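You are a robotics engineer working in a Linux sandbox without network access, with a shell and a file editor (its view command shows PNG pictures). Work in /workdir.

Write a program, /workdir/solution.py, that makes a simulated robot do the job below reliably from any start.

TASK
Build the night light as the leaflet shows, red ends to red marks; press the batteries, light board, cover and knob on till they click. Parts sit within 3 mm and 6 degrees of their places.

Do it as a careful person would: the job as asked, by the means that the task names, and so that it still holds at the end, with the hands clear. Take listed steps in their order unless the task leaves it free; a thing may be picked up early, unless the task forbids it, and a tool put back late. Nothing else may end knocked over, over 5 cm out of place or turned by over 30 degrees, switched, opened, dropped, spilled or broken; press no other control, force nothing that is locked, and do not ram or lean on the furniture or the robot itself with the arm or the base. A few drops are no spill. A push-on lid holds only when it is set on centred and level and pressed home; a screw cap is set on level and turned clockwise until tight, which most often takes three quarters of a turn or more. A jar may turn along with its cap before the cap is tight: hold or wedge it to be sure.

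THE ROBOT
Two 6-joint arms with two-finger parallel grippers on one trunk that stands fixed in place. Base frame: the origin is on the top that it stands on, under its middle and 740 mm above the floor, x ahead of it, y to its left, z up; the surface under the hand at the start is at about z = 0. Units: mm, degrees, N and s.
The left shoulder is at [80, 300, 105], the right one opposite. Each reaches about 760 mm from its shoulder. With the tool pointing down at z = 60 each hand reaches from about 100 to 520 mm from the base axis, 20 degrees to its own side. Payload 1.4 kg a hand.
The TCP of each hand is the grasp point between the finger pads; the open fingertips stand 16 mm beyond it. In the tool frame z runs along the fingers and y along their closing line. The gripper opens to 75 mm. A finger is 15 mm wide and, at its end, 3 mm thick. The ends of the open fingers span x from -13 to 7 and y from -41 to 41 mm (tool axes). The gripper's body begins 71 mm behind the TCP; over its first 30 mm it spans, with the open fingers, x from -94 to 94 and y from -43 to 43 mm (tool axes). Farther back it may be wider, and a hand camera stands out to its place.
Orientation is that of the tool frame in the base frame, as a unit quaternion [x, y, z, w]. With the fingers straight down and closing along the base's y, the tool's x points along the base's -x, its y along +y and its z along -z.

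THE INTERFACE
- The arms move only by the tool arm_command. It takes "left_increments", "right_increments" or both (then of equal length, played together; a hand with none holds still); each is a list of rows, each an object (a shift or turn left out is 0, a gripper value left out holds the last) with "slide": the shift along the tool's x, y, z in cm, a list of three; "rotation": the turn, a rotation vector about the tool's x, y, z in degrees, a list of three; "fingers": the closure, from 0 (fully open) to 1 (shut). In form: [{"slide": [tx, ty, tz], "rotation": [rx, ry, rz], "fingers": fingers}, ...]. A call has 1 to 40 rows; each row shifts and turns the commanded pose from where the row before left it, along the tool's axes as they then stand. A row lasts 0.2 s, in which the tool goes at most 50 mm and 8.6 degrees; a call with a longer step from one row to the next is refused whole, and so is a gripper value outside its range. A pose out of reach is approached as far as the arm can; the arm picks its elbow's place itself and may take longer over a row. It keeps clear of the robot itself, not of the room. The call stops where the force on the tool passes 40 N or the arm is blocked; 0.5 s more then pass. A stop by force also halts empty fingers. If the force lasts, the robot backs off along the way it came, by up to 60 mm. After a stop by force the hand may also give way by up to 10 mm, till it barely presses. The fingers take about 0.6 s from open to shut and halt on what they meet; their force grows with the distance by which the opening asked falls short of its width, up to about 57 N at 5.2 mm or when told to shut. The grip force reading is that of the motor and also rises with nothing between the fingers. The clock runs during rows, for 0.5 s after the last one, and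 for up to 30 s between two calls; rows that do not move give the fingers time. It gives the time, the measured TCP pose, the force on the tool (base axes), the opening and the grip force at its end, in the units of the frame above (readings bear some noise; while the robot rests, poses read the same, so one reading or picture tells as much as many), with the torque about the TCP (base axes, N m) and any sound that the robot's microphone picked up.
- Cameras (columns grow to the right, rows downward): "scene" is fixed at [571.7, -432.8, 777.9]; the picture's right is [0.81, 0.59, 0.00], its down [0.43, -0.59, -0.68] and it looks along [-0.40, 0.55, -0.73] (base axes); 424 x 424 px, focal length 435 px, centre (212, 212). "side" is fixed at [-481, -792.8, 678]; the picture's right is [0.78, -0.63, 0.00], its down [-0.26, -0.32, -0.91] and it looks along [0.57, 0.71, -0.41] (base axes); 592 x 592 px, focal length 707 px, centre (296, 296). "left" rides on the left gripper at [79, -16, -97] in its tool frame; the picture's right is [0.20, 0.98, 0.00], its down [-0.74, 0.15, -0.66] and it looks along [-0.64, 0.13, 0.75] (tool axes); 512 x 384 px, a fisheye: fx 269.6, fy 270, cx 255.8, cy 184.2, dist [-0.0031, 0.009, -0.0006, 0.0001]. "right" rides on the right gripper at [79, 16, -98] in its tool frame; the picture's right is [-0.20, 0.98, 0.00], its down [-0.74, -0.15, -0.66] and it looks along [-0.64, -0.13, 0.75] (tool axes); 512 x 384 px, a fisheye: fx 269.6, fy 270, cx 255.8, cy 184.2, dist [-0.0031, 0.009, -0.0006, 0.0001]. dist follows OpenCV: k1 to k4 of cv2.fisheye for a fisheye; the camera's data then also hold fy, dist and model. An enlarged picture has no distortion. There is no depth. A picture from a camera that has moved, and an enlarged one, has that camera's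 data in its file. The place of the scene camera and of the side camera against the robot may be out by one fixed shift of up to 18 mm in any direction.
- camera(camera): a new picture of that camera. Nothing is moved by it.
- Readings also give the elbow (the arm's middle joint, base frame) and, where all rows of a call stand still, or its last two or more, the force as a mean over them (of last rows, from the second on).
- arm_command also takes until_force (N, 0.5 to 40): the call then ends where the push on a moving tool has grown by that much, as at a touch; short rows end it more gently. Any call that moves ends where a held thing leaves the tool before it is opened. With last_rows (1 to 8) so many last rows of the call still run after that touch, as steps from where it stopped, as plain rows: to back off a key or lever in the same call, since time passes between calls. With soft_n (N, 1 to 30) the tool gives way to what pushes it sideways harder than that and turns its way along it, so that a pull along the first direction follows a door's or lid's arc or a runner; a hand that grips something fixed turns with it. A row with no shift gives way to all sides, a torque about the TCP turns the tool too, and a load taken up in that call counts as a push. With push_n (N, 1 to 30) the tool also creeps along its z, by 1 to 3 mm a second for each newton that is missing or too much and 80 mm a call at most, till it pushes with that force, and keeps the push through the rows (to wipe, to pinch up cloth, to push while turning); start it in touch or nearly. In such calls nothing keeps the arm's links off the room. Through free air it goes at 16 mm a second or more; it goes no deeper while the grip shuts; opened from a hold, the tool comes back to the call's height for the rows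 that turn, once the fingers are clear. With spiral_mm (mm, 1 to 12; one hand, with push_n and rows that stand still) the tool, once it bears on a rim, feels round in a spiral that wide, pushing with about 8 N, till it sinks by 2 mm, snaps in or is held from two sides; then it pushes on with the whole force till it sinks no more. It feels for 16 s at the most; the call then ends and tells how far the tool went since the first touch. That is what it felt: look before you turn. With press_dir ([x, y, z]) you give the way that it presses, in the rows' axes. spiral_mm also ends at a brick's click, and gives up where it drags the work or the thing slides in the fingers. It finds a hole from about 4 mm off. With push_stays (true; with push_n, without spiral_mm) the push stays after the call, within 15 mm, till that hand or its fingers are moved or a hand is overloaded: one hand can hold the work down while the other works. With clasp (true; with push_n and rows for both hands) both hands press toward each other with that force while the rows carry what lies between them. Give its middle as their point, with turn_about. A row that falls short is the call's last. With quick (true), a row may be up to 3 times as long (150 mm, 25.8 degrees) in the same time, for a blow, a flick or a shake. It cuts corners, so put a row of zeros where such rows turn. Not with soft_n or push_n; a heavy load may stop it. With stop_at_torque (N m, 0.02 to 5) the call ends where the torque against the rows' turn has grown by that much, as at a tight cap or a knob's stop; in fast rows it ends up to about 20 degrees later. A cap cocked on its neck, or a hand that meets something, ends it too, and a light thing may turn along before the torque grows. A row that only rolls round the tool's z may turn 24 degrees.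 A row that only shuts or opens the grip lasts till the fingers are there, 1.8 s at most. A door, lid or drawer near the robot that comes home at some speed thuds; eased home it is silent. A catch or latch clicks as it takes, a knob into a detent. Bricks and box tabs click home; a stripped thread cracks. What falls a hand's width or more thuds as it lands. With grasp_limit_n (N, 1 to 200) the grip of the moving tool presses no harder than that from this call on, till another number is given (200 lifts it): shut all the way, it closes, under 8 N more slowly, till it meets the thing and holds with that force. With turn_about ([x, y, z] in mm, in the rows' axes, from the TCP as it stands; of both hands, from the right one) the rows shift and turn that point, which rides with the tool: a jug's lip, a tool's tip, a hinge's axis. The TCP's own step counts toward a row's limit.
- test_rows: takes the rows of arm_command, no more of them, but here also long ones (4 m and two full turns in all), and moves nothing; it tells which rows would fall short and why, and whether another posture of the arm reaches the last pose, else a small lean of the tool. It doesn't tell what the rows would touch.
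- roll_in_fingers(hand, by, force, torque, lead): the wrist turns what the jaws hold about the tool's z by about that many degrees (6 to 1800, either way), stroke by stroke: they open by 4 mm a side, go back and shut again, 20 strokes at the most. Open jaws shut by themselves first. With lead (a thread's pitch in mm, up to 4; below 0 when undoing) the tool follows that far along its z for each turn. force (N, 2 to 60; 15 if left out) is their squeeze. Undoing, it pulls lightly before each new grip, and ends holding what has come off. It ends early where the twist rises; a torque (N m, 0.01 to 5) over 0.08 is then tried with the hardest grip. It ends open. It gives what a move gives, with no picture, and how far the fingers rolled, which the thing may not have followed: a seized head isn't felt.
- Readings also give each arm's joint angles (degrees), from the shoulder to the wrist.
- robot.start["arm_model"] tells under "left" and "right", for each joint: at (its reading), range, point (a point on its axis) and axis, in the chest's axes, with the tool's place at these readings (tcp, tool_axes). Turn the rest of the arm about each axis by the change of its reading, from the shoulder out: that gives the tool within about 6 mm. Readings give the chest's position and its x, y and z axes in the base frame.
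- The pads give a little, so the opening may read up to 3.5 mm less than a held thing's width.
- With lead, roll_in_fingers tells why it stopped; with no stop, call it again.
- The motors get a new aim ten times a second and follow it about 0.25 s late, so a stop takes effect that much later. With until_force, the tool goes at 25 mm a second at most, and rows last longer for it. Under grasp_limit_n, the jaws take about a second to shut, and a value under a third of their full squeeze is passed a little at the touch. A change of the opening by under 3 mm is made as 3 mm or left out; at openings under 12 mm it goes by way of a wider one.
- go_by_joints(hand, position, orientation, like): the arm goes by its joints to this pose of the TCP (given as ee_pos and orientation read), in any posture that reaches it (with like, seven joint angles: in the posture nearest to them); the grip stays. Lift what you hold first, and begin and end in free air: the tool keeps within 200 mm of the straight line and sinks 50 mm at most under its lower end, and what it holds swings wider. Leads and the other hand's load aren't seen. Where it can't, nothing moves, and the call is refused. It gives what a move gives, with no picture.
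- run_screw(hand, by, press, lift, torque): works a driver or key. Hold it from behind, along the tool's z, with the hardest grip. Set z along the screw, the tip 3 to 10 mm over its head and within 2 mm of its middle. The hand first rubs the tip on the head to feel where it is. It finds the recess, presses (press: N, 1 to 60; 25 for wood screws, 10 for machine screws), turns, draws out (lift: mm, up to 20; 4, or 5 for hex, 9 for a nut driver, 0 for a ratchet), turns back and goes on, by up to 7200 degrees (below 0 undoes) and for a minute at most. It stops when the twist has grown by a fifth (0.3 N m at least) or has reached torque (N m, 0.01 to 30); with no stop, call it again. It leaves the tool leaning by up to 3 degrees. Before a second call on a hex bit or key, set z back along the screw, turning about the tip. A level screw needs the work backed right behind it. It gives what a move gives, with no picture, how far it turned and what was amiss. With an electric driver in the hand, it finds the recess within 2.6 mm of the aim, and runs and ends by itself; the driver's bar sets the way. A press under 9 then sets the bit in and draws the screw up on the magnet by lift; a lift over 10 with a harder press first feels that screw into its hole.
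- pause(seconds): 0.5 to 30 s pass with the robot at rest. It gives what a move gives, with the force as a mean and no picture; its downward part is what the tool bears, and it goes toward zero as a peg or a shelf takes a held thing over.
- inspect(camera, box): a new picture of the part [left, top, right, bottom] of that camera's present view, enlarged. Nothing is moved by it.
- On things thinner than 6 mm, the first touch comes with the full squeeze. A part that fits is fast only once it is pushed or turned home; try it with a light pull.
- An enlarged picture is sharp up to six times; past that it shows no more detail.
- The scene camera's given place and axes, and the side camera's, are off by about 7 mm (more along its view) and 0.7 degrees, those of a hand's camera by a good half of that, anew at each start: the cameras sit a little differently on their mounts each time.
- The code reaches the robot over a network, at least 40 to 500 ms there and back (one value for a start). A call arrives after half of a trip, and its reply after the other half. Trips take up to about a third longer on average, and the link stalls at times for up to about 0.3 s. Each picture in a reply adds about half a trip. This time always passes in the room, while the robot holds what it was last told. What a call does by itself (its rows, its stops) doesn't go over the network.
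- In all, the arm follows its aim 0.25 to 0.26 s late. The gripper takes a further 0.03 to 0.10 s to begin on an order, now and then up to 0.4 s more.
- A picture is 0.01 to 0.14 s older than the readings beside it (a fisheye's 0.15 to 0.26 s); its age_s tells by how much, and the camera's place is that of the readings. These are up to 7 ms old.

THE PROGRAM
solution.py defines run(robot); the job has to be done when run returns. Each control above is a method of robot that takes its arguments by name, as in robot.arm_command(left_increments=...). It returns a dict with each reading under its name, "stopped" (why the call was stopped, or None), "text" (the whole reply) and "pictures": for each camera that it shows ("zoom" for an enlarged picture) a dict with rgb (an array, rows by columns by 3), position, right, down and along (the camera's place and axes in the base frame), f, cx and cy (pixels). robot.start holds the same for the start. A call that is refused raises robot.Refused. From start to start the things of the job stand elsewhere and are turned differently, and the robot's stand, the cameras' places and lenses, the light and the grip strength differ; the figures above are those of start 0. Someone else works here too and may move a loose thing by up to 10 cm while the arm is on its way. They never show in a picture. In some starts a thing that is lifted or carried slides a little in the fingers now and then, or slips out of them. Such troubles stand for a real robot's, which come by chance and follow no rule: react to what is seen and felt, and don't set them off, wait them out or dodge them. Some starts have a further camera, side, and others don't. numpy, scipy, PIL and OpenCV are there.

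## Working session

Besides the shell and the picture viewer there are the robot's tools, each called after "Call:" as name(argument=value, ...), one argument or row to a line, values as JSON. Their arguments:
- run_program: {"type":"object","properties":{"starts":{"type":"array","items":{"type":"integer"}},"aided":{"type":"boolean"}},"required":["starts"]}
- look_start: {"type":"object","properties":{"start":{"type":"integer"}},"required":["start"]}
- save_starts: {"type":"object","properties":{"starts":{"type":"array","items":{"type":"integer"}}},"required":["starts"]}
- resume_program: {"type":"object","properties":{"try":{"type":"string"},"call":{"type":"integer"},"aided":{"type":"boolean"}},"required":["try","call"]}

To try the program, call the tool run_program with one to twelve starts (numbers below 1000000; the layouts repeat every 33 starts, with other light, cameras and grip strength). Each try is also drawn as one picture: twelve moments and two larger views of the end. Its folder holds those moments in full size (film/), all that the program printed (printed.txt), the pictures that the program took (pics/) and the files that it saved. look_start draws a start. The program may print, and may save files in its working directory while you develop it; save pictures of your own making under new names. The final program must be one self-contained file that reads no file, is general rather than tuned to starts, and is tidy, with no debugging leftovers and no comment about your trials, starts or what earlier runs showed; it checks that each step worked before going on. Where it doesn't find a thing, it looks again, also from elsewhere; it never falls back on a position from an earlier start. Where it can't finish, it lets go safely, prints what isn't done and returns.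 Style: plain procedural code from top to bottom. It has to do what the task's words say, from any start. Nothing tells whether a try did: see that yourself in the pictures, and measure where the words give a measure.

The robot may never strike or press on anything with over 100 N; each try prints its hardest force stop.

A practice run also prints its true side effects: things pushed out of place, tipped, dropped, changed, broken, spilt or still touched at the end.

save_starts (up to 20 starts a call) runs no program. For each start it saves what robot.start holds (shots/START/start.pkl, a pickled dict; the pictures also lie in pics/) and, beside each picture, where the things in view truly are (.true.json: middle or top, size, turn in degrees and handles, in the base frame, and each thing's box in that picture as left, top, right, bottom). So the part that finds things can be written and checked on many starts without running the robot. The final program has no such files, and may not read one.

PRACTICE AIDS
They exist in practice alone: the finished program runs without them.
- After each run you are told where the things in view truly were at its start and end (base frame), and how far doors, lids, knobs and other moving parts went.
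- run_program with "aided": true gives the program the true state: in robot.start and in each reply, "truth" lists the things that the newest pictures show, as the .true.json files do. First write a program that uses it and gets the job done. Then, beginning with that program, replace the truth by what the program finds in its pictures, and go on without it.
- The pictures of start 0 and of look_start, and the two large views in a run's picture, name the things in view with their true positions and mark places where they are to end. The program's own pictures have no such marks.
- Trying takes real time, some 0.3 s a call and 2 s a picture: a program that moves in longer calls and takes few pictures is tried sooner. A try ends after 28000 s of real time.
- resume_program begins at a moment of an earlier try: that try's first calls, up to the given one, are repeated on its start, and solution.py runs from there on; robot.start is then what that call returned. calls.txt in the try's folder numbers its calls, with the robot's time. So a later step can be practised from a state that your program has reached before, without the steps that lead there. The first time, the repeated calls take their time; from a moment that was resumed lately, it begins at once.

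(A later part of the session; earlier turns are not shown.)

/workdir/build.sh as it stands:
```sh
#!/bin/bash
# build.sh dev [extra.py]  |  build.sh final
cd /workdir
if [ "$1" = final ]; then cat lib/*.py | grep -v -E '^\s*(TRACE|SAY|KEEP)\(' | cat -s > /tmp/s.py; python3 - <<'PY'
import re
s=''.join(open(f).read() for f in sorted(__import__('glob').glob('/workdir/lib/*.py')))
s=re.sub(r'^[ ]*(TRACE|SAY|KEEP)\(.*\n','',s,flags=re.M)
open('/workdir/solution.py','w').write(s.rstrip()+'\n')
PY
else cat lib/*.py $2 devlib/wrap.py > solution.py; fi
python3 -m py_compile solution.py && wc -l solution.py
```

Call:
run_program(
  starts=[203,181,183,186,188,193,195,198,200],
  aided=true,
)

```text
start 203: the program ran to its end; ended at 714 s after 393 calls; force stops 0; side effects: none; picture: runs/071_start203/film.png
truly, at the start (base frame, mm): lamp base middle [420.0, 281.0, 27.0], turned -83.0 degrees; wave panel middle [137.0, -129.0, 31.0], turned -56.0 degrees; hill panel middle [175.0, -103.0, 43.0], turned -56.0 degrees; mountain panel middle [213.0, -77.0, 56.0], turned -56.0 degrees; sun panel middle [249.0, -51.0, 70.0], turned -56.0 degrees; battery middle [396.0, 571.0, 7.0], turned 98.0 degrees; battery middle [186.0, 410.0, 7.0], turned 145.0 degrees; light board middle [488.0, 462.0, 8.0], turned -107.0 degrees; slotted cover middle [277.0, 98.0, 22.0], turned 96.0 degrees; dimmer knob middle [412.0, 476.0, 9.0], turned 30.0 degrees; battery rest middle [260.0, 530.0, 7.0], turned 0.0 degrees; panel rack middle [194.0, -90.0, 10.0], turned -56.0 degrees
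truly, at the end (base frame, mm): lamp base middle [420.0, 281.0, 27.0], turned -83.0 degrees; wave panel middle [423.0, 281.0, 65.0], turned -83.0 degrees; hill panel middle [433.0, 283.0, 77.0], turned -82.0 degrees; mountain panel middle [444.0, 285.0, 90.0], turned -83.0 degrees; sun panel middle [455.0, 285.0, 104.0], turned -83.0 degrees; battery middle [387.0, 317.0, 28.0], turned -83.0 degrees; battery middle [398.0, 238.0, 28.0], turned -83.0 degrees; light board middle [439.0, 284.0, 24.0], turned -83.0 degrees; slotted cover middle [420.0, 281.0, 32.0], turned -83.0 degrees; dimmer knob middle [393.0, 278.0, 51.0], turned -51.0 degrees; battery rest middle [260.0, 530.0, 7.0], turned 0.0 degrees; panel rack middle [194.0, -89.0, 10.0], turned -56.0 degrees
forced behind the block, unnoticed by slot_in at call 286
Trying again: the sun is not seen where it was left
The night light is built.
calls 393 cpu 77

start 181: the program ran to its end; ended at 772 s after 432 calls; force stops 0; side effects: none; picture: runs/071_start181/film.png
truly, at the start (base frame, mm): lamp base middle [214.0, 67.0, 27.0], turned -15.0 degrees; wave panel middle [224.0, -181.0, 31.0], turned -106.0 degrees; hill panel middle [268.0, -194.0, 43.0], turned -106.0 degrees; mountain panel middle [313.0, -207.0, 56.0], turned -106.0 degrees; sun panel middle [355.0, -219.0, 70.0], turned -106.0 degrees; battery middle [352.0, 205.0, 7.0], turned -56.0 degrees; battery middle [259.0, 328.0, 7.0], turned -172.0 degrees; light board middle [380.0, 90.0, 8.0], turned 161.0 degrees; slotted cover middle [233.0, 239.0, 22.0], turned -9.0 degrees; dimmer knob middle [306.0, 509.0, 9.0], turned -142.0 degrees; panel rack middle [290.0, -200.0, 10.0], turned -106.0 degrees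; battery rest middle [260.0, 430.0, 7.0], turned 0.0 degrees; leaflet middle [590.0, -26.0, 133.0], turned -95.0 degrees
truly, at the end (base frame, mm): lamp base middle [214.0, 69.0, 27.0], turned -15.0 degrees; wave panel middle [214.0, 71.0, 65.0], turned 165.0 degrees; hill panel middle [217.0, 81.0, 77.0], turned -15.0 degrees; mountain panel middle [220.0, 92.0, 90.0], turned -15.0 degrees; sun panel middle [223.0, 103.0, 104.0], turned -15.0 degrees; battery middle [168.0, 52.0, 28.0], turned -15.0 degrees; light board middle [219.0, 87.0, 24.0], turned -15.0 degrees; slotted cover middle [214.0, 69.0, 32.0], turned -15.0 degrees; dimmer knob middle [207.0, 42.0, 51.0], turned -158.0 degrees; panel rack middle [287.0, -199.0, 10.0], turned -106.0 degrees; battery rest middle [260.0, 430.0, 7.0], turned 0.0 degrees
forced behind the block, unnoticed by slot_in at call 368
Trying again: the sun is not seen where it was left
The night light is built.
calls 432 cpu 71

start 183: the program ran to its end; ended at 769 s after 357 calls; force stops 0; side effects: none; picture: runs/071_start183/film.png
truly, at the start (base frame, mm): lamp base middle [446.0, 118.0, 27.0], turned 158.0 degrees; wave panel middle [249.0, -31.0, 31.0], turned -127.0 degrees; hill panel middle [286.0, -58.0, 43.0], turned -127.0 degrees; mountain panel middle [323.0, -86.0, 56.0], turned -127.0 degrees; sun panel middle [358.0, -113.0, 70.0], turned -127.0 degrees; battery middle [488.0, 483.0, 7.0], turned 158.0 degrees; battery middle [593.0, 316.0, 7.0], turned -144.0 degrees; light board middle [567.0, 230.0, 8.0], turned -60.0 degrees; slotted cover middle [396.0, 344.0, 22.0], turned -119.0 degrees; dimmer knob middle [495.0, 303.0, 9.0], turned 25.0 degrees; panel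 rack middle [304.0, -72.0, 10.0], turned -127.0 degrees; battery rest middle [527.0, 571.0, 7.0], turned -21.0 degrees; leaflet middle [659.0, 11.0, 133.0], turned -138.0 degrees
truly, at the end (base frame, mm): lamp base middle [447.0, 118.0, 27.0], turned 158.0 degrees; wave panel middle [447.0, 115.0, 65.0], turned 158.0 degrees; hill panel middle [442.0, 105.0, 77.0], turned -22.0 degrees; mountain panel middle [438.0, 95.0, 90.0], turned -22.0 degrees; sun panel middle [434.0, 85.0, 104.0], turned 158.0 degrees; battery middle [495.0, 129.0, 27.0], turned 158.0 degrees; light board middle [440.0, 100.0, 24.0], turned 158.0 degrees; slotted cover middle [447.0, 118.0, 32.0], turned 158.0 degrees; dimmer knob middle [458.0, 144.0, 51.0], turned 61.0 degrees; panel rack middle [303.0, -72.0, 10.0], turned -127.0 degrees
Trying again: the knob is not where it was
Trying again: the cover is not where it was
forced behind the block, slot_in may notice at call 320
The night light is built.
calls 357 cpu 53

start 186: the program ran to its end; ended at 732 s after 346 calls; force stops 0; side effects: none; picture: runs/071_start186/film.png
truly, at the start (base frame, mm): lamp base middle [135.0, -99.0, 27.0], turned -14.0 degrees; wave panel middle [283.0, -375.0, 31.0], turned -101.0 degrees; hill panel middle [328.0, -384.0, 43.0], turned -101.0 degrees; mountain panel middle [373.0, -393.0, 56.0], turned -101.0 degrees; sun panel middle [417.0, -401.0, 70.0], turned -101.0 degrees; battery middle [342.0, -128.0, 7.0], turned 149.0 degrees; battery middle [381.0, 297.0, 7.0], turned 68.0 degrees; light board middle [400.0, -37.0, 8.0], turned 90.0 degrees; slotted cover middle [227.0, 59.0, 22.0], turned -15.0 degrees; dimmer knob middle [409.0, 86.0, 9.0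], turned -8.0 degrees; battery rest middle [260.0, 230.0, 7.0], turned 0.0 degrees; panel rack middle [351.0, -388.0, 10.0], turned -101.0 degrees; leaflet middle [615.0, -62.0, 133.0], turned -89.0 degrees
truly, at the end (base frame, mm): lamp base middle [136.0, -98.0, 27.0], turned -14.0 degrees; wave panel middle [137.0, -96.0, 65.0], turned -14.0 degrees; hill panel middle [139.0, -85.0, 77.0], turned 165.0 degrees; mountain panel middle [142.0, -74.0, 90.0], turned 166.0 degrees; sun panel middle [145.0, -64.0, 104.0], turned -14.0 degrees; battery middle [168.0, -135.0, 28.0], turned -14.0 degrees; battery middle [90.0, -115.0, 27.0], turned -15.0 degrees; light board middle [141.0, -80.0, 24.0], turned -14.0 degrees; slotted cover middle [136.0, -98.0, 32.0], turned -14.0 degrees; dimmer knob middle [129.0, -125.0, 51.0], turned 22.0 degrees; battery rest middle [260.0, 230.0, 7.0], turned 0.0 degrees; panel rack middle [351.0, -388.0, 10.0], turned -101.0 degrees
Trying again: the hill slipped out of the fingers
forced behind the block, slot_in may notice at call 315
The night light is built.
calls 346 cpu 54

start 188: the program ran to its end; ended at 607 s after 338 calls; force stops 0; side effects: none; picture: runs/071_start188/film.png
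truly, at the start (base frame, mm): lamp base middle [207.0, -154.0, 27.0], turned -10.0 degrees; wave panel middle [309.0, -391.0, 31.0], turned -63.0 degrees; hill panel middle [350.0, -370.0, 43.0], turned -63.0 degrees; mountain panel middle [391.0, -349.0, 56.0], turned -63.0 degrees; sun panel middle [434.0, -327.0, 70.0], turned -63.0 degrees; battery middle [364.0, 337.0, 7.0], turned 123.0 degrees; battery middle [223.0, 109.0, 7.0], turned -19.0 degrees; light board middle [61.0, 113.0, 8.0], turned -139.0 degrees; slotted cover middle [206.0, 5.0, 22.0], turned -169.0 degrees; dimmer knob middle [418.0, -37.0, 9.0], turned -102.0 degrees; panel rack middle [371.0, -359.0, 10.0], turned -63.0 degrees; battery rest middle [260.0, 230.0, 7.0], turned 0.0 degrees; leaflet middle [598.0, -96.0, 133.0], turned -92.0 degrees
truly, at the end (base frame, mm): lamp base middle [207.0, -154.0, 27.0], turned -10.0 degrees; wave panel middle [207.0, -152.0, 65.0], turned -10.0 degrees; hill panel middle [209.0, -141.0, 77.0], turned -10.0 degrees; mountain panel middle [211.0, -130.0, 90.0], turned -10.0 degrees; sun panel middle [213.0, -119.0, 104.0], turned -10.0 degrees; battery middle [241.0, -189.0, 27.0], turned -10.0 degrees; battery middle [163.0, -175.0, 27.0], turned -10.0 degrees; light board middle [210.0, -136.0, 24.0], turned -10.0 degrees; slotted cover middle [207.0, -154.0, 32.0], turned -10.0 degrees; dimmer knob middle [202.0, -182.0, 51.0], turned -21.0 degrees; battery rest middle [260.0, 230.0, 7.0], turned 0.0 degrees; panel rack middle [370.0, -359.0, 10.0], turned -63.0 degrees
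Trying again: the knob is not where it was
forced behind the block, unnoticed by slot_in at call 272
Trying again: the sun is not seen where it was left
The night light is built.
calls 338 cpu 60

start 193: the program ran to its end; ended at 584 s after 335 calls; force stops 0; side effects: none; picture: runs/071_start193/film.png
truly, at the start (base frame, mm): lamp base middle [270.0, 192.0, 27.0], turned -168.0 degrees; wave panel middle [160.0, -102.0, 31.0], turned -65.0 degrees; hill panel middle [201.0, -82.0, 43.0], turned -65.0 degrees; mountain panel middle [243.0, -63.0, 56.0], turned -65.0 degrees; sun panel middle [283.0, -44.0, 70.0], turned -65.0 degrees; battery middle [308.0, 588.0, 7.0], turned 55.0 degrees; battery middle [131.0, 175.0, 7.0], turned 87.0 degrees; light board middle [425.0, 521.0, 8.0], turned -54.0 degrees; slotted cover middle [239.0, 400.0, 22.0], turned -49.0 degrees; dimmer knob middle [18.0, 438.0, 9.0], turned 100.0 degrees; leaflet middle [498.0, 199.0, 133.0], turned -81.0 degrees; panel rack middle [222.0, -72.0, 10.0], turned -65.0 degrees; battery rest middle [210.0, 580.0, 7.0], turned 0.0 degrees
truly, at the end (base frame, mm): lamp base middle [269.0, 193.0, 27.0], turned -168.0 degrees; wave panel middle [269.0, 191.0, 65.0], turned 12.0 degrees; hill panel middle [272.0, 180.0, 77.0], turned 12.0 degrees; mountain panel middle [274.0, 169.0, 90.0], turned 12.0 degrees; sun panel middle [276.0, 158.0, 104.0], turned 12.0 degrees; battery middle [224.0, 212.0, 27.0], turned -168.0 degrees; battery middle [302.0, 229.0, 28.0], turned -168.0 degrees; light board middle [273.0, 175.0, 24.0], turned -168.0 degrees; slotted cover middle [269.0, 193.0, 32.0], turned -168.0 degrees; dimmer knob middle [263.0, 221.0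, 51.0], turned -116.0 degrees; leaflet middle [498.0, 199.0, 133.0], turned -81.0 degrees; panel rack middle [222.0, -73.0, 10.0], turned -65.0 degrees; battery rest middle [210.0, 580.0, 7.0], turned 0.0 degrees
forced behind the block, slot_in may notice at call 304
The night light is built.
calls 335 cpu 53

start 195: the program ran to its end; ended at 689 s after 368 calls; force stops 0; side effects: none; picture: runs/071_start195/film.png
truly, at the start (base frame, mm): lamp base middle [167.0, 33.0, 27.0], turned -33.0 degrees; wave panel middle [267.0, -124.0, 31.0], turned -109.0 degrees; hill panel middle [310.0, -140.0, 43.0], turned -109.0 degrees; mountain panel middle [354.0, -155.0, 56.0], turned -109.0 degrees; sun panel middle [396.0, -169.0, 70.0], turned -109.0 degrees; battery middle [163.0, 242.0, 7.0], turned 28.0 degrees; battery middle [258.0, 292.0, 7.0], turned -176.0 degrees; light board middle [445.0, 190.0, 8.0], turned 73.0 degrees; slotted cover middle [405.0, 19.0, 22.0], turned 102.0 degrees; dimmer knob middle [357.0, 347.0, 9.0], turned -6.0 degrees; panel rack middle [332.0, -147.0, 10.0], turned -109.0 degrees; battery rest middle [260.0, 430.0, 7.0], turned 0.0 degrees; leaflet middle [590.0, 65.0, 133.0], turned -91.0 degrees
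truly, at the end (base frame, mm): lamp base middle [167.0, 31.0, 27.0], turned -33.0 degrees; wave panel middle [168.0, 33.0, 65.0], turned 147.0 degrees; hill panel middle [174.0, 42.0, 77.0], turned 147.0 degrees; mountain panel middle [180.0, 52.0, 90.0], turned 147.0 degrees; sun panel middle [186.0, 61.0, 104.0], turned -33.0 degrees; battery middle [118.0, 30.0, 27.0], turned -33.0 degrees; battery middle [185.0, -14.0, 27.0], turned -33.0 degrees; light board middle [177.0, 47.0, 24.0], turned -33.0 degrees; slotted cover middle [167.0, 31.0, 32.0], turned -33.0 degrees; dimmer knob middle [151.0, 8.0, 51.0], turned -41.0 degrees; battery rest middle [260.0, 430.0, 7.0], turned 0.0 degrees; panel rack middle [332.0, -147.0, 10.0], turned -109.0 degrees
Trying again: the second battery has moved
forced behind the block, unnoticed by slot_in at call 302
Trying again: the sun is not seen where it was left
The night light is built.
calls 368 cpu 66

start 198: the program ran to its end; ended at 801 s after 442 calls; force stops 0; side effects: none; picture: runs/071_start198/film.png
truly, at the start (base frame, mm): lamp base middle [151.0, 56.0, 27.0], turned -4.0 degrees; wave panel middle [187.0, -81.0, 31.0], turned -106.0 degrees; hill panel middle [231.0, -93.0, 43.0], turned -106.0 degrees; mountain panel middle [275.0, -106.0, 56.0], turned -106.0 degrees; sun panel middle [318.0, -118.0, 70.0], turned -106.0 degrees; battery middle [368.0, 323.0, 7.0], turned -68.0 degrees; battery middle [228.0, 531.0, 7.0], turned -123.0 degrees; light board middle [171.0, 288.0, 8.0], turned 144.0 degrees; slotted cover middle [390.0, 78.0, 22.0], turned -78.0 degrees; dimmer knob middle [297.0, 187.0, 9.0], turned -89.0 degrees; battery rest middle [260.0, 430.0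, 7.0], turned 0.0 degrees; panel rack middle [253.0, -99.0, 10.0], turned -106.0 degrees; leaflet middle [591.0, 16.0, 133.0], turned -87.0 degrees
truly, at the end (base frame, mm): lamp base middle [151.0, 55.0, 27.0], turned -3.0 degrees; wave panel middle [151.0, 57.0, 65.0], turned -3.0 degrees; hill panel middle [151.0, 68.0, 77.0], turned -3.0 degrees; mountain panel middle [152.0, 79.0, 90.0], turned -3.0 degrees; sun panel middle [152.0, 90.0, 104.0], turned -3.0 degrees; battery middle [109.0, 29.0, 28.0], turned -3.0 degrees; light board middle [152.0, 74.0, 24.0], turned -4.0 degrees; slotted cover middle [151.0, 55.0, 32.0], turned -3.0 degrees; dimmer knob middle [149.0, 27.0, 51.0], turned 149.0 degrees; battery rest middle [260.0, 430.0, 7.0], turned 0.0 degrees; panel rack middle [252.0, -99.0, 10.0], turned -106.0 degrees
Trying again: the first battery slipped out of the fingers
Trying again: the second battery is not where it was
forced behind the block, unnoticed by slot_in at call 356
Trying again: the sun is not seen where it was left
The night light is built.
calls 442 cpu 84

start 200: the program ran to its end; ended at 833 s after 402 calls; force stops 0; side effects: none; picture: runs/071_start200/film.png
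truly, at the start (base frame, mm): lamp base middle [181.0, 212.0, 27.0], turned -97.0 degrees; wave panel middle [119.0, 11.0, 31.0], turned -81.0 degrees; hill panel middle [164.0, 18.0, 43.0], turned -81.0 degrees; mountain panel middle [210.0, 25.0, 56.0], turned -81.0 degrees; sun panel middle [254.0, 31.0, 70.0], turned -81.0 degrees; battery middle [113.0, 442.0, 7.0], turned 166.0 degrees; battery middle [95.0, 543.0, 7.0], turned -24.0 degrees; light board middle [480.0, 538.0, 8.0], turned -28.0 degrees; slotted cover middle [351.0, 318.0, 22.0], turned -83.0 degrees; dimmer knob middle [270.0, 755.0, 9.0], turned 109.0 degrees; leaflet middle [585.0, 206.0, 133.0], turned -91.0 degrees; panel rack middle [187.0, 21.0, 10.0], turned -81.0 degrees; battery rest middle [260.0, 630.0, 7.0], turned 0.0 degrees
truly, at the end (base frame, mm): lamp base middle [181.0, 211.0, 27.0], turned -96.0 degrees; wave panel middle [184.0, 211.0, 65.0], turned -97.0 degrees; hill panel middle [195.0, 210.0, 77.0], turned -96.0 degrees; mountain panel middle [205.0, 208.0, 90.0], turned -97.0 degrees; sun panel middle [217.0, 207.0, 104.0], turned -97.0 degrees; battery middle [158.0, 254.0, 28.0], turned -97.0 degrees; battery middle [149.0, 174.0, 27.0], turned -97.0 degrees; light board middle [200.0, 209.0, 24.0], turned -97.0 degrees; slotted cover middle [181.0, 211.0, 32.0], turned -97.0 degrees; dimmer knob middle [153.0, 214.0, 51.0], turned -110.0 degrees; panel rack middle [186.0, 21.0, 10.0], turned -81.0 degrees; battery rest middle [260.0, 630.0, 7.0], turned 0.0 degrees; leaflet middle [585.0, 206.0, 133.0], turned -91.0 degrees
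forced behind the block, unnoticed by slot_in at call 337
Trying again: the sun is not seen where it was left
The night light is built.
calls 402 cpu 69
```

```bash
cd /workdir && ./build.sh final && python3 lint.py; md5sum solution.py; cp solution.py /tmp/final_072.py; diff /tmp/final_069.py solution.py | wc -l; grep -n -i "truth\|pickle\|open(\|SAY\|TRACE\|KEEP\|practice" solution.py; cat measure.py | tail -30
```

```text
2331 solution.py
unused def run
no docstring: ['shift', 'turn', 'pose', 'inv', 'apply', 'length', 'ramp', 'box', 'base_solids', 'cover_solids', 'board_solids', 'battery_solids', 'knob_solids', 'slab', 'panel_solids', 'rack_solids', 'rest_solids', 'leaflet_solids', 'log_colour', 'inside', 'sample', 'colour_map', 'arm_errors', 'tool_pose', 'camera_pose', 'held_pose', 'thing_pose', 'forget', 'place_of', 'at_place', 'read_pose', 'set_fingers', 'place_leaflet', 'nearer_hand', 'joints_for', 'from_arms', 'run']
long: []
once: ['table', 'down', 'along', 'position', 'map', 'edge', 't', 'w', 'b', 'g', 'p', 'o', 'oddness', 'heard', 'snap', 'click', 'pop', 'slide', 'rotation', 'fingers', 'text', 'zoom', 'scene', 'side', ' has moved', ' was to go', ' was not found', ' leans', ' arm is blocked']
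[]
blank runs Counter({2: 191, 1: 63})
b9115832bbcdd0ee30d951d673b41594  solution.py
37
309:# Plainer shapes, to keep clear of.
467:    keep = inside(pic, uv, 4)
468:    edge, t, P, uv = edge[keep], t[keep], P[keep], uv[keep]
476:    keep = (which[1] == 0) & (colour[0] == own) & (colour[1] == own) & (colour[2] != own) & (colour[2] == colour[3])
477:    keep &= (distance[1] > depth - 4.0) & (distance[2] > depth - 1.5) & (distance[3] > depth - 4.0)
479:        keep &= colours_along(others, rays(pic, uv + side * normal))[0] > depth - 2.0
480:    return {"edge": edge[keep], "t": t[keep], "P": P[keep], "normal": normal[keep], "own": own[keep], "beyond": colour[2][keep]}
514:    sure = peak * score[:, 1:-1] * np.sqrt(np.maximum(mid, 0) / (mid.max(1, keepdims=True).clip(1e-6)))
635:        count = seen.sum(1, keepdims=True) + 1e-3
636:        a, b = (seen * (v - (seen * v).sum(1, keepdims=True) / count) for v in (sample(pic["ink", blur], uv), face))
795:    keep = 0.8 * np.exp(-length((arm["q"] - arm["looked from"]) * JOINT_TRAVEL) / 200)
797:    job["state"][part] *= keep
798:    job["doubt"][part] *= keep
799:    job["doubt"][:, part] *= keep
800:    job["doubt"][part, part] += (1 - keep ** 2) * ARM_SPREAD[LEFT_OVER] ** 2
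827:# ---------------------------------------------------------------- keeping clear
878:    """What an arm has to keep clear of, without one thing if so told, and with the other arm where it is or parked."""
902:    """How far points, as the robot reads them, are from the space round its feet that it keeps its hands out of."""
1880:    if np.trace((slopes @ job["doubt"] @ slopes.T)[:3, :3]) > 6 ** 2:
2025:        keeper = giver if arm["holds"] else taker
2026:        expect(job, name, held_pose(job, keeper), spread(5, 2))
2027:        park(job, OTHER[keeper])
2280:    """All that the program knows and keeps up to date."""
import numpy as np
# base, wave, hill, mountain, sun, battery, battery, board, cover, knob: x y z yaw (true end poses of run 069)
D={180:"439 169 27 121;437 168 65 -59;428 162 77 -59;418 156 90 -59;409 151 104 -59;443 217 27 121;484 149 27 121;423 159 24 121;439 169 32 121;463 183 51 0",
181:"214 68 27 -14;214 71 65 166;217 82 77 -14;220 93 90 -14;222 103 104 -14;168 51 27 -15;246 31 27 -15;219 87 24 -14;214 68 32 -14;207 41 51 0",
182:"349 -187 27 -77;351 -186 65 -77;362 -184 77 -77;373 -181 90 103;383 -178 104 103;312 -154 28 -77;330 -232 28 -77;367 -182 24 -77;349 -187 32 -77;321 -193 51 0",
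183:"446 118 27 158;445 115 65 157;441 105 77 -23;437 95 90 -22;432 85 104 157;493 128 27 157;420 159 27 157;439 100 24 157;446 118 32 157;456 144 51 0",
184:"236 -22 27 178;236 -24 65 -2;236 -35 77 -2;235 -46 90 -2;235 -57 104 -2;197 8 27 178;197 8 27 178;235 -41 24 178;236 -22 32 178;237 6 51 0",
185:"218 -179 27 -60;220 -178 65 120;229 -172 77 120;239 -167 90 120;248 -161 104 -60;173 -159 28 -60;214 -228 27 -60;234 -169 24 -60;218 -179 32 -60;194 -193 51 0",
186:"135 -99 27 -14;136 -97 65 -14;139 -86 77 -15;141 -75 90 165;144 -65 104 166;167 -136 28 -14;90 -116 27 -14;140 -81 24 -14;135 -99 32 -15;129 -126 51 0",
187:"312 -202 27 169;312 -205 65 -11;310 -215 77 -11;307 -226 90 -11;305 -237 104 -12;357 -182 27 169;279 -167 28 169;309 -221 24 169;312 -202 32 169;318 -174 51 0",
188:"207 -154 27 -10;207 -152 65 -10;209 -141 77 -10;211 -130 90 -10;213 -119 104 -11;241 -189 27 -10;162 -175 28 -10;210 -136 24 -10;207 -154 32 -10;202 -182 51 0",
189:"391 204 27 69;388 205 65 69;378 209 77 -111;368 213 90 -111;358 217 104 -112;432 231 27 68;402 156 28 68;373 211 24 68;391 204 32 69;417 194 51 0",
190:"301 -4 27 -151;303 -6 65 -151;308 -16 77 -151;313 -26 90 -151;319 -35 104 -151;253 1 27 -150;322 40 27 -151;311 -21 24 -151;301 -4 32 -151;288 20 51 0",
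191:"301 -47 27 16;300 -45 65 15;297 -34 77 15;294 -24 90 -165;291 -13 104 -165;347 -63 27 15;270 -85 28 15;295 -29 24 15;301 -47 32 15;308 -74 51 0"}
want=np.array([(0,2.5,65),(0,13.5,77),(0,24.5,90),(0,35.5,104),(40,-28,27.5),(40,-28,27.5),(0,19,24),(0,0,32),(0,-28,51)])
for s,t in D.items():
    a=np.array([r.split() for r in t.split(';')],float); b,p=a[0],a[1:]
    c,n=np.cos(np.radians(b[3])),np.sin(np.radians(b[3])); d=p[:,:2]-b[:2]
    loc=np.c_[d@(c,n),d@(-n,c),p[:,2]]; sides=np.sign(loc[4:6,0]).sum(); loc[:,0]=abs(loc[:,0])
    per=np.array([180]*4+[360]*4); yaw=(p[:8,3]-b[3]+per/2)%per-per/2
    print(s,'worst mm %.1f'%np.linalg.norm(loc-want,axis=1).max(),'worst deg',abs(yaw).max(),'both bays',sides==0)
```

Call:
run_program(
  starts=[204,205,206,207,208,209,210,211,212,213,214,215],
)

```text
start 204: the program ran to its end; ended at 617 s after 318 calls; force stops 0; side effects: none; picture: runs/072_start204/film.png
truly, at the start (base frame, mm): lamp base middle [299.0, 93.0, 27.0], turned 176.0 degrees; wave panel middle [257.0, -182.0, 31.0], turned -91.0 degrees; hill panel middle [303.0, -183.0, 43.0], turned -91.0 degrees; mountain panel middle [349.0, -184.0, 56.0], turned -91.0 degrees; sun panel middle [393.0, -185.0, 70.0], turned -91.0 degrees; battery middle [543.0, 371.0, 7.0], turned 109.0 degrees; battery middle [172.0, 102.0, 7.0], turned 138.0 degrees; light board middle [113.0, 22.0, 8.0], turned 46.0 degrees; slotted cover middle [301.0, 255.0, 22.0], turned 170.0 degrees; dimmer knob middle [424.0, 328.0, 9.0], turned 139.0 degrees; panel rack middle [326.0, -184.0, 10.0], turned -91.0 degrees; battery rest middle [260.0, 430.0, 7.0], turned 0.0 degrees; leaflet middle [612.0, 103.0, 133.0], turned -88.0 degrees
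truly, at the end (base frame, mm): lamp base middle [299.0, 94.0, 27.0], turned 176.0 degrees; wave panel middle [299.0, 91.0, 65.0], turned 177.0 degrees; hill panel middle [298.0, 80.0, 77.0], turned 177.0 degrees; mountain panel middle [298.0, 69.0, 90.0], turned 177.0 degrees; sun panel middle [297.0, 58.0, 104.0], turned 176.0 degrees; battery middle [261.0, 124.0, 27.0], turned 176.0 degrees; battery middle [340.0, 119.0, 27.0], turned 176.0 degrees; slotted cover middle [299.0, 94.0, 32.0], turned 177.0 degrees; dimmer knob middle [301.0, 122.0, 51.0], turned -47.0 degrees; battery rest middle [260.0, 430.0, 7.0], turned 0.0 degrees; panel rack middle [325.0, -184.0, 10.0], turned -91.0 degrees
The night light is built.

start 205: the program ran to its end; ended at 516 s after 300 calls; force stops 0; side effects: none; picture: runs/072_start205/film.png
truly, at the start (base frame, mm): lamp base middle [277.0, 158.0, 27.0], turned 91.0 degrees; wave panel middle [257.0, -100.0, 31.0], turned -73.0 degrees; hill panel middle [301.0, -87.0, 43.0], turned -73.0 degrees; mountain panel middle [345.0, -73.0, 56.0], turned -73.0 degrees; sun panel middle [388.0, -61.0, 70.0], turned -73.0 degrees; battery middle [367.0, 505.0, 7.0], turned 147.0 degrees; battery middle [166.0, 608.0, 7.0], turned -7.0 degrees; light board middle [433.0, 541.0, 8.0], turned 102.0 degrees; slotted cover middle [199.0, 392.0, 22.0], turned -101.0 degrees; dimmer knob middle [401.0, 341.0, 9.0], turned 17.0 degrees; battery rest middle [260.0, 530.0, 7.0], turned 0.0 degrees; panel rack middle [323.0, -80.0, 10.0], turned -73.0 degrees
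truly, at the end (base frame, mm): lamp base middle [278.0, 157.0, 27.0], turned 92.0 degrees; wave panel middle [275.0, 157.0, 65.0], turned -88.0 degrees; hill panel middle [264.0, 157.0, 77.0], turned -88.0 degrees; mountain panel middle [253.0, 157.0, 90.0], turned -88.0 degrees; sun panel middle [242.0, 157.0, 104.0], turned -88.0 degrees; battery middle [305.0, 198.0, 28.0], turned 91.0 degrees; battery middle [307.0, 118.0, 27.0], turned 91.0 degrees; light board middle [259.0, 157.0, 24.0], turned 92.0 degrees; slotted cover middle [278.0, 157.0, 32.0], turned 92.0 degrees; dimmer knob middle [306.0, 158.0, 51.0], turned -134.0 degrees; battery rest middle [260.0, 530.0, 7.0], turned 0.0 degrees; panel rack middle [322.0, -80.0, 10.0], turned -74.0 degrees; leaflet middle [612.0, 238.0, 133.0], turned -95.0 degrees
The night light is built.

start 206: the program ran to its end; ended at 585 s after 313 calls; force stops 0; side effects: none; picture: runs/072_start206/film.png
truly, at the start (base frame, mm): lamp base middle [352.0, -79.0, 27.0], turned 48.0 degrees; wave panel middle [404.0, -356.0, 31.0], turned -10.0 degrees; hill panel middle [413.0, -310.0, 43.0], turned -10.0 degrees; mountain panel middle [421.0, -265.0, 56.0], turned -10.0 degrees; sun panel middle [429.0, -221.0, 70.0], turned -10.0 degrees; battery middle [153.0, 191.0, 7.0], turned -69.0 degrees; battery middle [122.0, 138.0, 7.0], turned 15.0 degrees; light board middle [247.0, -242.0, 8.0], turned -96.0 degrees; slotted cover middle [206.0, 22.0, 22.0], turned 104.0 degrees; dimmer knob middle [67.0, -73.0, 9.0], turned 59.0 degrees; panel rack middle [417.0, -288.0, 10.0], turned -10.0 degrees; leaflet middle [526.0, 135.0, 133.0], turned -35.0 degrees; battery rest middle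 [21.0, 134.0, 7.0], turned 45.0 degrees
truly, at the end (base frame, mm): lamp base middle [353.0, -79.0, 27.0], turned 48.0 degrees; wave panel middle [350.0, -78.0, 65.0], turned 48.0 degrees; hill panel middle [342.0, -70.0, 77.0], turned 48.0 degrees; mountain panel middle [334.0, -63.0, 90.0], turned 48.0 degrees; sun panel middle [326.0, -56.0, 104.0], turned 48.0 degrees; battery middle [400.0, -68.0, 27.0], turned 48.0 degrees; battery middle [347.0, -128.0, 27.0], turned 48.0 degrees; light board middle [338.0, -66.0, 24.0], turned 48.0 degrees; slotted cover middle [353.0, -79.0, 32.0], turned 48.0 degrees; dimmer knob middle [373.0, -98.0, 51.0], turned 110.0 degrees; panel rack middle [417.0, -288.0, 10.0], turned -10.0 degrees; battery rest middle [21.0, 134.0, 7.0], turned 45.0 degrees; leaflet middle [526.0, 135.0, 133.0], turned -35.0 degrees
The night light is built.

start 207: the program ran to its end; ended at 664 s after 346 calls; force stops 0; side effects: none; picture: runs/072_start207/film.png
truly, at the start (base frame, mm): lamp base middle [251.0, -178.0, 27.0], turned -94.0 degrees; wave panel middle [297.0, -358.0, 31.0], turned -111.0 degrees; hill panel middle [340.0, -375.0, 43.0], turned -111.0 degrees; mountain panel middle [383.0, -391.0, 56.0], turned -111.0 degrees; sun panel middle [425.0, -407.0, 70.0], turned -111.0 degrees; battery middle [350.0, 286.0, 7.0], turned 161.0 degrees; battery middle [311.0, 96.0, 7.0], turned 102.0 degrees; light board middle [425.0, 269.0, 8.0], turned 102.0 degrees; slotted cover middle [136.0, 49.0, 22.0], turned -73.0 degrees; dimmer knob middle [338.0, 207.0, 9.0], turned -2.0 degrees; panel rack middle [361.0, -383.0, 10.0], turned -111.0 degrees; battery rest middle [260.0, 230.0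, 7.0], turned 0.0 degrees; leaflet middle [517.0, -61.0, 133.0], turned -90.0 degrees
truly, at the end (base frame, mm): lamp base middle [252.0, -178.0, 27.0], turned -94.0 degrees; wave panel middle [254.0, -178.0, 65.0], turned -94.0 degrees; hill panel middle [265.0, -179.0, 77.0], turned 86.0 degrees; mountain panel middle [276.0, -180.0, 90.0], turned -95.0 degrees; sun panel middle [287.0, -181.0, 104.0], turned -94.0 degrees; battery middle [221.0, -215.0, 27.0], turned -95.0 degrees; battery middle [227.0, -136.0, 27.0], turned -94.0 degrees; light board middle [271.0, -179.0, 24.0], turned -94.0 degrees; slotted cover middle [252.0, -178.0, 32.0], turned -95.0 degrees; dimmer knob middle [224.0, -176.0, 51.0], turned 27.0 degrees; battery rest middle [260.0, 230.0, 7.0], turned 0.0 degrees; panel rack middle [361.0, -383.0, 10.0], turned -111.0 degrees; leaflet middle [517.0, -61.0, 133.0], turned -90.0 degrees
Trying again: the second battery is not where it was
Trying again: the cover slipped out of the fingers
The night light is built.

start 208: the program ran to its end; ended at 597 s after 311 calls; force stops 0; side effects: none; picture: runs/072_start208/film.png
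truly, at the start (base frame, mm): lamp base middle [297.0, 207.0, 27.0], turned -13.0 degrees; wave panel middle [119.0, -11.0, 31.0], turned -62.0 degrees; hill panel middle [160.0, 10.0, 43.0], turned -62.0 degrees; mountain panel middle [201.0, 32.0, 56.0], turned -62.0 degrees; sun panel middle [240.0, 52.0, 70.0], turned -62.0 degrees; battery middle [82.0, 624.0, 7.0], turned 62.0 degrees; battery middle [222.0, 428.0, 7.0], turned -67.0 degrees; light board middle [350.0, 414.0, 8.0], turned -136.0 degrees; slotted cover middle [453.0, 664.0, 22.0], turned 78.0 degrees; dimmer knob middle [446.0, 296.0, 9.0], turned -8.0 degrees; leaflet middle [615.0, 242.0, 133.0], turned -85.0 degrees; panel rack middle [180.0, 21.0, 10.0], turned -62.0 degrees; battery rest middle [260.0, 630.0, 7.0], turned 0.0 degrees
truly, at the end (base frame, mm): lamp base middle [297.0, 207.0, 27.0], turned -13.0 degrees; wave panel middle [298.0, 209.0, 65.0], turned -13.0 degrees; hill panel middle [301.0, 220.0, 77.0], turned -13.0 degrees; mountain panel middle [303.0, 231.0, 90.0], turned -13.0 degrees; sun panel middle [305.0, 242.0, 104.0], turned -13.0 degrees; battery middle [330.0, 170.0, 27.0], turned -13.0 degrees; battery middle [252.0, 189.0, 27.0], turned -14.0 degrees; light board middle [302.0, 225.0, 24.0], turned -13.0 degrees; slotted cover middle [297.0, 207.0, 32.0], turned -13.0 degrees; dimmer knob middle [291.0, 180.0, 51.0], turned -95.0 degrees; panel rack middle [180.0, 21.0, 10.0], turned -62.0 degrees; battery rest middle [260.0, 630.0, 7.0], turned 0.0 degrees
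The night light is built.

start 209: the program ran to its end; ended at 575 s after 311 calls; force stops 0; side effects: none; picture: runs/072_start209/film.png
truly, at the start (base frame, mm): lamp base middle [217.0, -13.0, 27.0], turned -162.0 degrees; wave panel middle [255.0, -275.0, 31.0], turned -55.0 degrees; hill panel middle [292.0, -249.0, 43.0], turned -55.0 degrees; mountain panel middle [330.0, -222.0, 56.0], turned -55.0 degrees; sun panel middle [366.0, -196.0, 70.0], turned -55.0 degrees; battery middle [168.0, 459.0, 7.0], turned -88.0 degrees; battery middle [551.0, 208.0, 7.0], turned -6.0 degrees; light board middle [461.0, 258.0, 8.0], turned -129.0 degrees; slotted cover middle [275.0, 267.0, 22.0], turned 34.0 degrees; dimmer knob middle [418.0, 531.0, 9.0], turned -170.0 degrees; panel rack middle [311.0, -235.0, 10.0], turned -55.0 degrees; battery rest middle [260.0, 430.0, 7.0], turned 0.0 degrees; leaflet middle [537.0, -66.0, 133.0], turned -92.0 degrees
truly, at the end (base frame, mm): lamp base middle [216.0, -13.0, 27.0], turned -162.0 degrees; wave panel middle [217.0, -15.0, 65.0], turned -161.0 degrees; hill panel middle [221.0, -26.0, 77.0], turned 19.0 degrees; mountain panel middle [224.0, -36.0, 90.0], turned 19.0 degrees; sun panel middle [227.0, -47.0, 104.0], turned 19.0 degrees; battery middle [245.0, 26.0, 27.0], turned -162.0 degrees; light board middle [222.0, -31.0, 24.0], turned -161.0 degrees; slotted cover middle [216.0, -13.0, 32.0], turned -161.0 degrees; dimmer knob middle [207.0, 14.0, 51.0], turned 29.0 degrees; panel rack middle [311.0, -235.0, 10.0], turned -55.0 degrees; battery rest middle [260.0, 430.0, 7.0], turned 0.0 degrees
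The night light is built.

start 210: the program ran to its end; ended at 733 s after 374 calls; force stops 0; side effects: none; picture: runs/072_start210/film.png
truly, at the start (base frame, mm): lamp base middle [230.0, -228.0, 27.0], turned -89.0 degrees; wave panel middle [180.0, -385.0, 31.0], turned -111.0 degrees; hill panel middle [223.0, -401.0, 43.0], turned -111.0 degrees; mountain panel middle [266.0, -418.0, 56.0], turned -111.0 degrees; sun panel middle [308.0, -434.0, 70.0], turned -111.0 degrees; battery middle [436.0, 64.0, 7.0], turned 3.0 degrees; battery middle [67.0, 82.0, 7.0], turned 39.0 degrees; light board middle [346.0, -260.0, 8.0], turned 55.0 degrees; slotted cover middle [182.0, -45.0, 22.0], turned -114.0 degrees; dimmer knob middle [301.0, -63.0, 9.0], turned -13.0 degrees; battery rest middle [260.0, 130.0, 7.0], turned 0.0 degrees; panel rack middle [245.0, -410.0, 10.0], turned -111.0 degrees
truly, at the end (base frame, mm): lamp base middle [230.0, -228.0, 27.0], turned -89.0 degrees; wave panel middle [232.0, -227.0, 65.0], turned 91.0 degrees; hill panel middle [225.0, -404.0, 21.0], turned -113.0 degrees; mountain panel middle [269.0, -419.0, 56.0], turned -111.0 degrees; sun panel middle [308.0, -434.0, 70.0], turned -111.0 degrees; battery middle [202.0, -188.0, 27.0], turned -90.0 degrees; battery middle [202.0, -268.0, 27.0], turned -89.0 degrees; light board middle [249.0, -228.0, 24.0], turned -89.0 degrees; slotted cover middle [230.0, -228.0, 32.0], turned -89.0 degrees; dimmer knob middle [202.0, -228.0, 51.0], turned -101.0 degrees; panel rack middle [245.0, -410.0, 10.0], turned -111.0 degrees; battery rest middle [260.0, 130.0, 7.0], turned 0.0 degrees; leaflet middle [573.0, -257.0, 133.0], turned -77.0 degrees
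Trying again: the hill slipped out of the fingers
Trying again: the hill slipped out of the fingers
Trying again: no hand can take the hill as it seems to lie
Trying again: no hand can take the hill as it seems to lie
Trying again: no hand can take the hill as it seems to lie
Trying again: no hand can take the hill as it seems to lie
Trying again: no hand can take the hill as it seems to lie
Trying again: no hand can take the hill as it seems to lie
Trying again: no hand can take the hill as it seems to lie
Trying again: no hand can take the hill as it seems to lie
Trying again: no hand can take the hill as it seems to lie
Trying again: no hand can take the hill as it seems to lie
Trying again: no hand can take the hill as it seems to lie
Trying again: no hand can take the hill as it seems to lie
Trying again: no hand can take the hill as it seems to lie
Trying again: no hand can take the hill as it seems to lie
Trying again: no hand can take the hill as it seems to lie
Trying again: no hand can take the hill as it seems to lie
Trying again: no hand can take the hill as it seems to lie
Trying again: no hand can take the hill as it seems to lie
Trying again: no hand can take the hill as it seems to lie
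Trying again: no hand can take the hill as it seems to lie
Stopped: the hill could not be fitted
Not fitted: hill, mountain, sun

start 211: the program ran to its end; ended at 642 s after 327 calls; force stops 0; side effects: none; picture: runs/072_start211/film.png
truly, at the start (base frame, mm): lamp base middle [267.0, -171.0, 27.0], turned -7.0 degrees; wave panel middle [168.0, -358.0, 31.0], turned -106.0 degrees; hill panel middle [212.0, -371.0, 43.0], turned -106.0 degrees; mountain panel middle [256.0, -383.0, 56.0], turned -106.0 degrees; sun panel middle [299.0, -396.0, 70.0], turned -106.0 degrees; battery middle [329.0, 239.0, 10.0], turned -143.0 degrees; battery middle [448.0, -131.0, 7.0], turned 3.0 degrees; light board middle [214.0, 373.0, 8.0], turned 4.0 degrees; slotted cover middle [248.0, 85.0, 22.0], turned 86.0 degrees; dimmer knob middle [82.0, -19.0, 9.0], turned 106.0 degrees; battery rest middle [380.0, 217.0, 7.0], turned 16.0 degrees; panel rack middle [234.0, -377.0, 10.0], turned -106.0 degrees
truly, at the end (base frame, mm): lamp base middle [267.0, -171.0, 27.0], turned -7.0 degrees; wave panel middle [268.0, -168.0, 65.0], turned 173.0 degrees; hill panel middle [269.0, -157.0, 77.0], turned -7.0 degrees; mountain panel middle [270.0, -146.0, 90.0], turned -7.0 degrees; sun panel middle [271.0, -135.0, 104.0], turned -7.0 degrees; battery middle [303.0, -203.0, 27.0], turned -7.0 degrees; battery middle [224.0, -193.0, 27.0], turned -7.0 degrees; light board middle [269.0, -152.0, 24.0], turned -7.0 degrees; slotted cover middle [267.0, -171.0, 32.0], turned -7.0 degrees; dimmer knob middle [264.0, -198.0, 51.0], turned 85.0 degrees; panel rack middle [233.0, -377.0, 10.0], turned -106.0 degrees; battery rest middle [380.0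, 217.0, 7.0], turned 16.0 degrees
The night light is built.

start 212: the program ran to its end; ended at 569 s after 309 calls; force stops 0; side effects: none; picture: runs/072_start212/film.png
truly, at the start (base frame, mm): lamp base middle [245.0, -170.0, 27.0], turned -74.0 degrees; wave panel middle [175.0, -419.0, 31.0], turned -88.0 degrees; hill panel middle [221.0, -417.0, 43.0], turned -88.0 degrees; mountain panel middle [267.0, -415.0, 56.0], turned -88.0 degrees; sun panel middle [311.0, -414.0, 70.0], turned -88.0 degrees; battery middle [319.0, 88.0, 7.0], turned -31.0 degrees; battery middle [239.0, 136.0, 7.0], turned 61.0 degrees; light board middle [397.0, -80.0, 8.0], turned 89.0 degrees; slotted cover middle [132.0, 49.0, 22.0], turned -85.0 degrees; dimmer knob middle [406.0, 218.0, 9.0], turned -169.0 degrees; battery rest middle [260.0, 230.0, 7.0], turned 0.0 degrees; panel rack middle [244.0, -416.0, 10.0], turned -88.0 degrees
truly, at the end (base frame, mm): lamp base middle [246.0, -170.0, 27.0], turned -74.0 degrees; wave panel middle [248.0, -169.0, 65.0], turned -74.0 degrees; hill panel middle [259.0, -166.0, 77.0], turned -74.0 degrees; mountain panel middle [269.0, -163.0, 90.0], turned -74.0 degrees; sun panel middle [280.0, -160.0, 104.0], turned 106.0 degrees; battery middle [230.0, -216.0, 28.0], turned -74.0 degrees; light board middle [264.0, -165.0, 24.0], turned -74.0 degrees; slotted cover middle [246.0, -170.0, 32.0], turned -74.0 degrees; dimmer knob middle [219.0, -178.0, 51.0], turned 143.0 degrees; panel rack middle [244.0, -416.0, 10.0], turned -88.0 degrees; battery rest middle [260.0, 230.0, 7.0], turned 0.0 degrees; leaflet middle [601.0, -266.0, 133.0], turned -95.0 degrees
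Trying again: the fingers missed the knob
The night light is built.

start 213: the program ran to its end; ended at 646 s after 343 calls; force stops 0; side effects: none; picture: runs/072_start213/film.png
truly, at the start (base frame, mm): lamp base middle [438.0, 168.0, 27.0], turned 120.0 degrees; wave panel middle [189.0, 1.0, 31.0], turned -110.0 degrees; hill panel middle [232.0, -14.0, 43.0], turned -110.0 degrees; mountain panel middle [275.0, -30.0, 56.0], turned -110.0 degrees; sun panel middle [317.0, -45.0, 70.0], turned -110.0 degrees; battery middle [721.0, 329.0, 7.0], turned -170.0 degrees; battery middle [529.0, 324.0, 7.0], turned 156.0 degrees; light board middle [646.0, 245.0, 8.0], turned 105.0 degrees; slotted cover middle [393.0, 430.0, 22.0], turned -63.0 degrees; dimmer knob middle [510.0, 278.0, 9.0], turned 151.0 degrees; panel rack middle [254.0, -22.0, 10.0], turned -110.0 degrees; leaflet middle [549.0, -101.0, 133.0], turned -136.0 degrees; battery rest middle [629.0, 474.0, 7.0], turned -45.0 degrees
truly, at the end (base frame, mm): lamp base middle [439.0, 168.0, 27.0], turned 121.0 degrees; wave panel middle [437.0, 167.0, 65.0], turned -59.0 degrees; hill panel middle [427.0, 161.0, 77.0], turned -59.0 degrees; mountain panel middle [418.0, 155.0, 90.0], turned 121.0 degrees; sun panel middle [408.0, 149.0, 104.0], turned -59.0 degrees; battery middle [442.0, 216.0, 27.0], turned 121.0 degrees; battery middle [484.0, 148.0, 27.0], turned 121.0 degrees; light board middle [423.0, 158.0, 24.0], turned 121.0 degrees; slotted cover middle [439.0, 168.0, 32.0], turned 121.0 degrees; dimmer knob middle [463.0, 182.0, 51.0], turned -45.0 degrees; panel rack middle [254.0, -22.0, 10.0], turned -110.0 degrees
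Trying again: the mountain slipped out of the fingers
The night light is built.

start 214: the program ran to its end; ended at 1483 s after 964 calls; force stops 0; side effects: none; picture: runs/072_start214/film.png
truly, at the start (base frame, mm): lamp base middle [214.0, 67.0, 27.0], turned -15.0 degrees; wave panel middle [224.0, -181.0, 31.0], turned -106.0 degrees; hill panel middle [268.0, -194.0, 43.0], turned -106.0 degrees; mountain panel middle [313.0, -207.0, 56.0], turned -106.0 degrees; sun panel middle [355.0, -219.0, 70.0], turned -106.0 degrees; battery middle [352.0, 205.0, 7.0], turned -56.0 degrees; battery middle [259.0, 328.0, 7.0], turned -172.0 degrees; light board middle [380.0, 90.0, 8.0], turned 161.0 degrees; slotted cover middle [233.0, 239.0, 22.0], turned -9.0 degrees; dimmer knob middle [306.0, 509.0, 9.0], turned -142.0 degrees; panel rack middle [290.0, -200.0, 10.0], turned -106.0 degrees; battery rest middle [260.0, 430.0, 7.0], turned 0.0 degrees; leaflet middle [590.0, -26.0, 133.0], turned -95.0 degrees
truly, at the end (base frame, mm): lamp base middle [214.0, 68.0, 27.0], turned -15.0 degrees; wave panel middle [224.0, -181.0, 31.0], turned -106.0 degrees; hill panel middle [268.0, -194.0, 43.0], turned -106.0 degrees; mountain panel middle [313.0, -207.0, 56.0], turned -106.0 degrees; sun panel middle [355.0, -219.0, 70.0], turned -106.0 degrees; battery middle [168.0, 51.0, 27.0], turned -15.0 degrees; light board middle [219.0, 86.0, 24.0], turned -15.0 degrees; slotted cover middle [214.0, 68.0, 32.0], turned -15.0 degrees; dimmer knob middle [185.0, 3.0, 11.0], turned -129.0 degrees; panel rack middle [290.0, -200.0, 10.0], turned -106.0 degrees; battery rest middle [260.0, 430.0, 7.0], turned 0.0 degrees
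Trying again: the board is not where it was
Trying again: the knob slipped out of the fingers
Trying again: something lies where the knob was to go
Trying again: there is no spot to lay down the knob
Trying again: there is no spot to lay down the knob
Stopped: the knob could not be fitted
While putting down: there is no spot to lay down the knob
Not fitted: knob, wave, hill, mountain, sun

start 215: the program ran to its end; ended at 671 s after 376 calls; force stops 0; side effects: none; picture: runs/072_start215/film.png
truly, at the start (base frame, mm): lamp base middle [348.0, -186.0, 27.0], turned -77.0 degrees; wave panel middle [188.0, -426.0, 31.0], turned -81.0 degrees; hill panel middle [233.0, -419.0, 43.0], turned -81.0 degrees; mountain panel middle [279.0, -412.0, 56.0], turned -81.0 degrees; sun panel middle [323.0, -405.0, 70.0], turned -81.0 degrees; battery middle [455.0, 208.0, 7.0], turned -147.0 degrees; battery middle [222.0, 337.0, 7.0], turned -121.0 degrees; light board middle [308.0, 33.0, 8.0], turned -1.0 degrees; slotted cover middle [160.0, -14.0, 22.0], turned 152.0 degrees; dimmer knob middle [367.0, 241.0, 9.0], turned 145.0 degrees; battery rest middle [260.0, 230.0, 7.0], turned 0.0 degrees; panel rack middle [256.0, -415.0, 10.0], turned -81.0 degrees; leaflet middle [578.0, -92.0, 133.0], turned -93.0 degrees
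truly, at the end (base frame, mm): lamp base middle [349.0, -186.0, 27.0], turned -77.0 degrees; wave panel middle [351.0, -186.0, 65.0], turned -77.0 degrees; hill panel middle [362.0, -184.0, 77.0], turned -77.0 degrees; mountain panel middle [372.0, -181.0, 90.0], turned 103.0 degrees; sun panel middle [383.0, -179.0, 104.0], turned -77.0 degrees; battery middle [330.0, -232.0, 27.0], turned -77.0 degrees; light board middle [367.0, -182.0, 24.0], turned -77.0 degrees; slotted cover middle [349.0, -186.0, 32.0], turned -77.0 degrees; dimmer knob middle [321.0, -193.0, 51.0], turned 68.0 degrees; battery rest middle [260.0, 230.0, 7.0], turned 0.0 degrees; panel rack middle [255.0, -415.0, 10.0], turned -81.0 degrees
Trying again: the second battery is not where it was
Trying again: the rack has moved
The night light is built.
```

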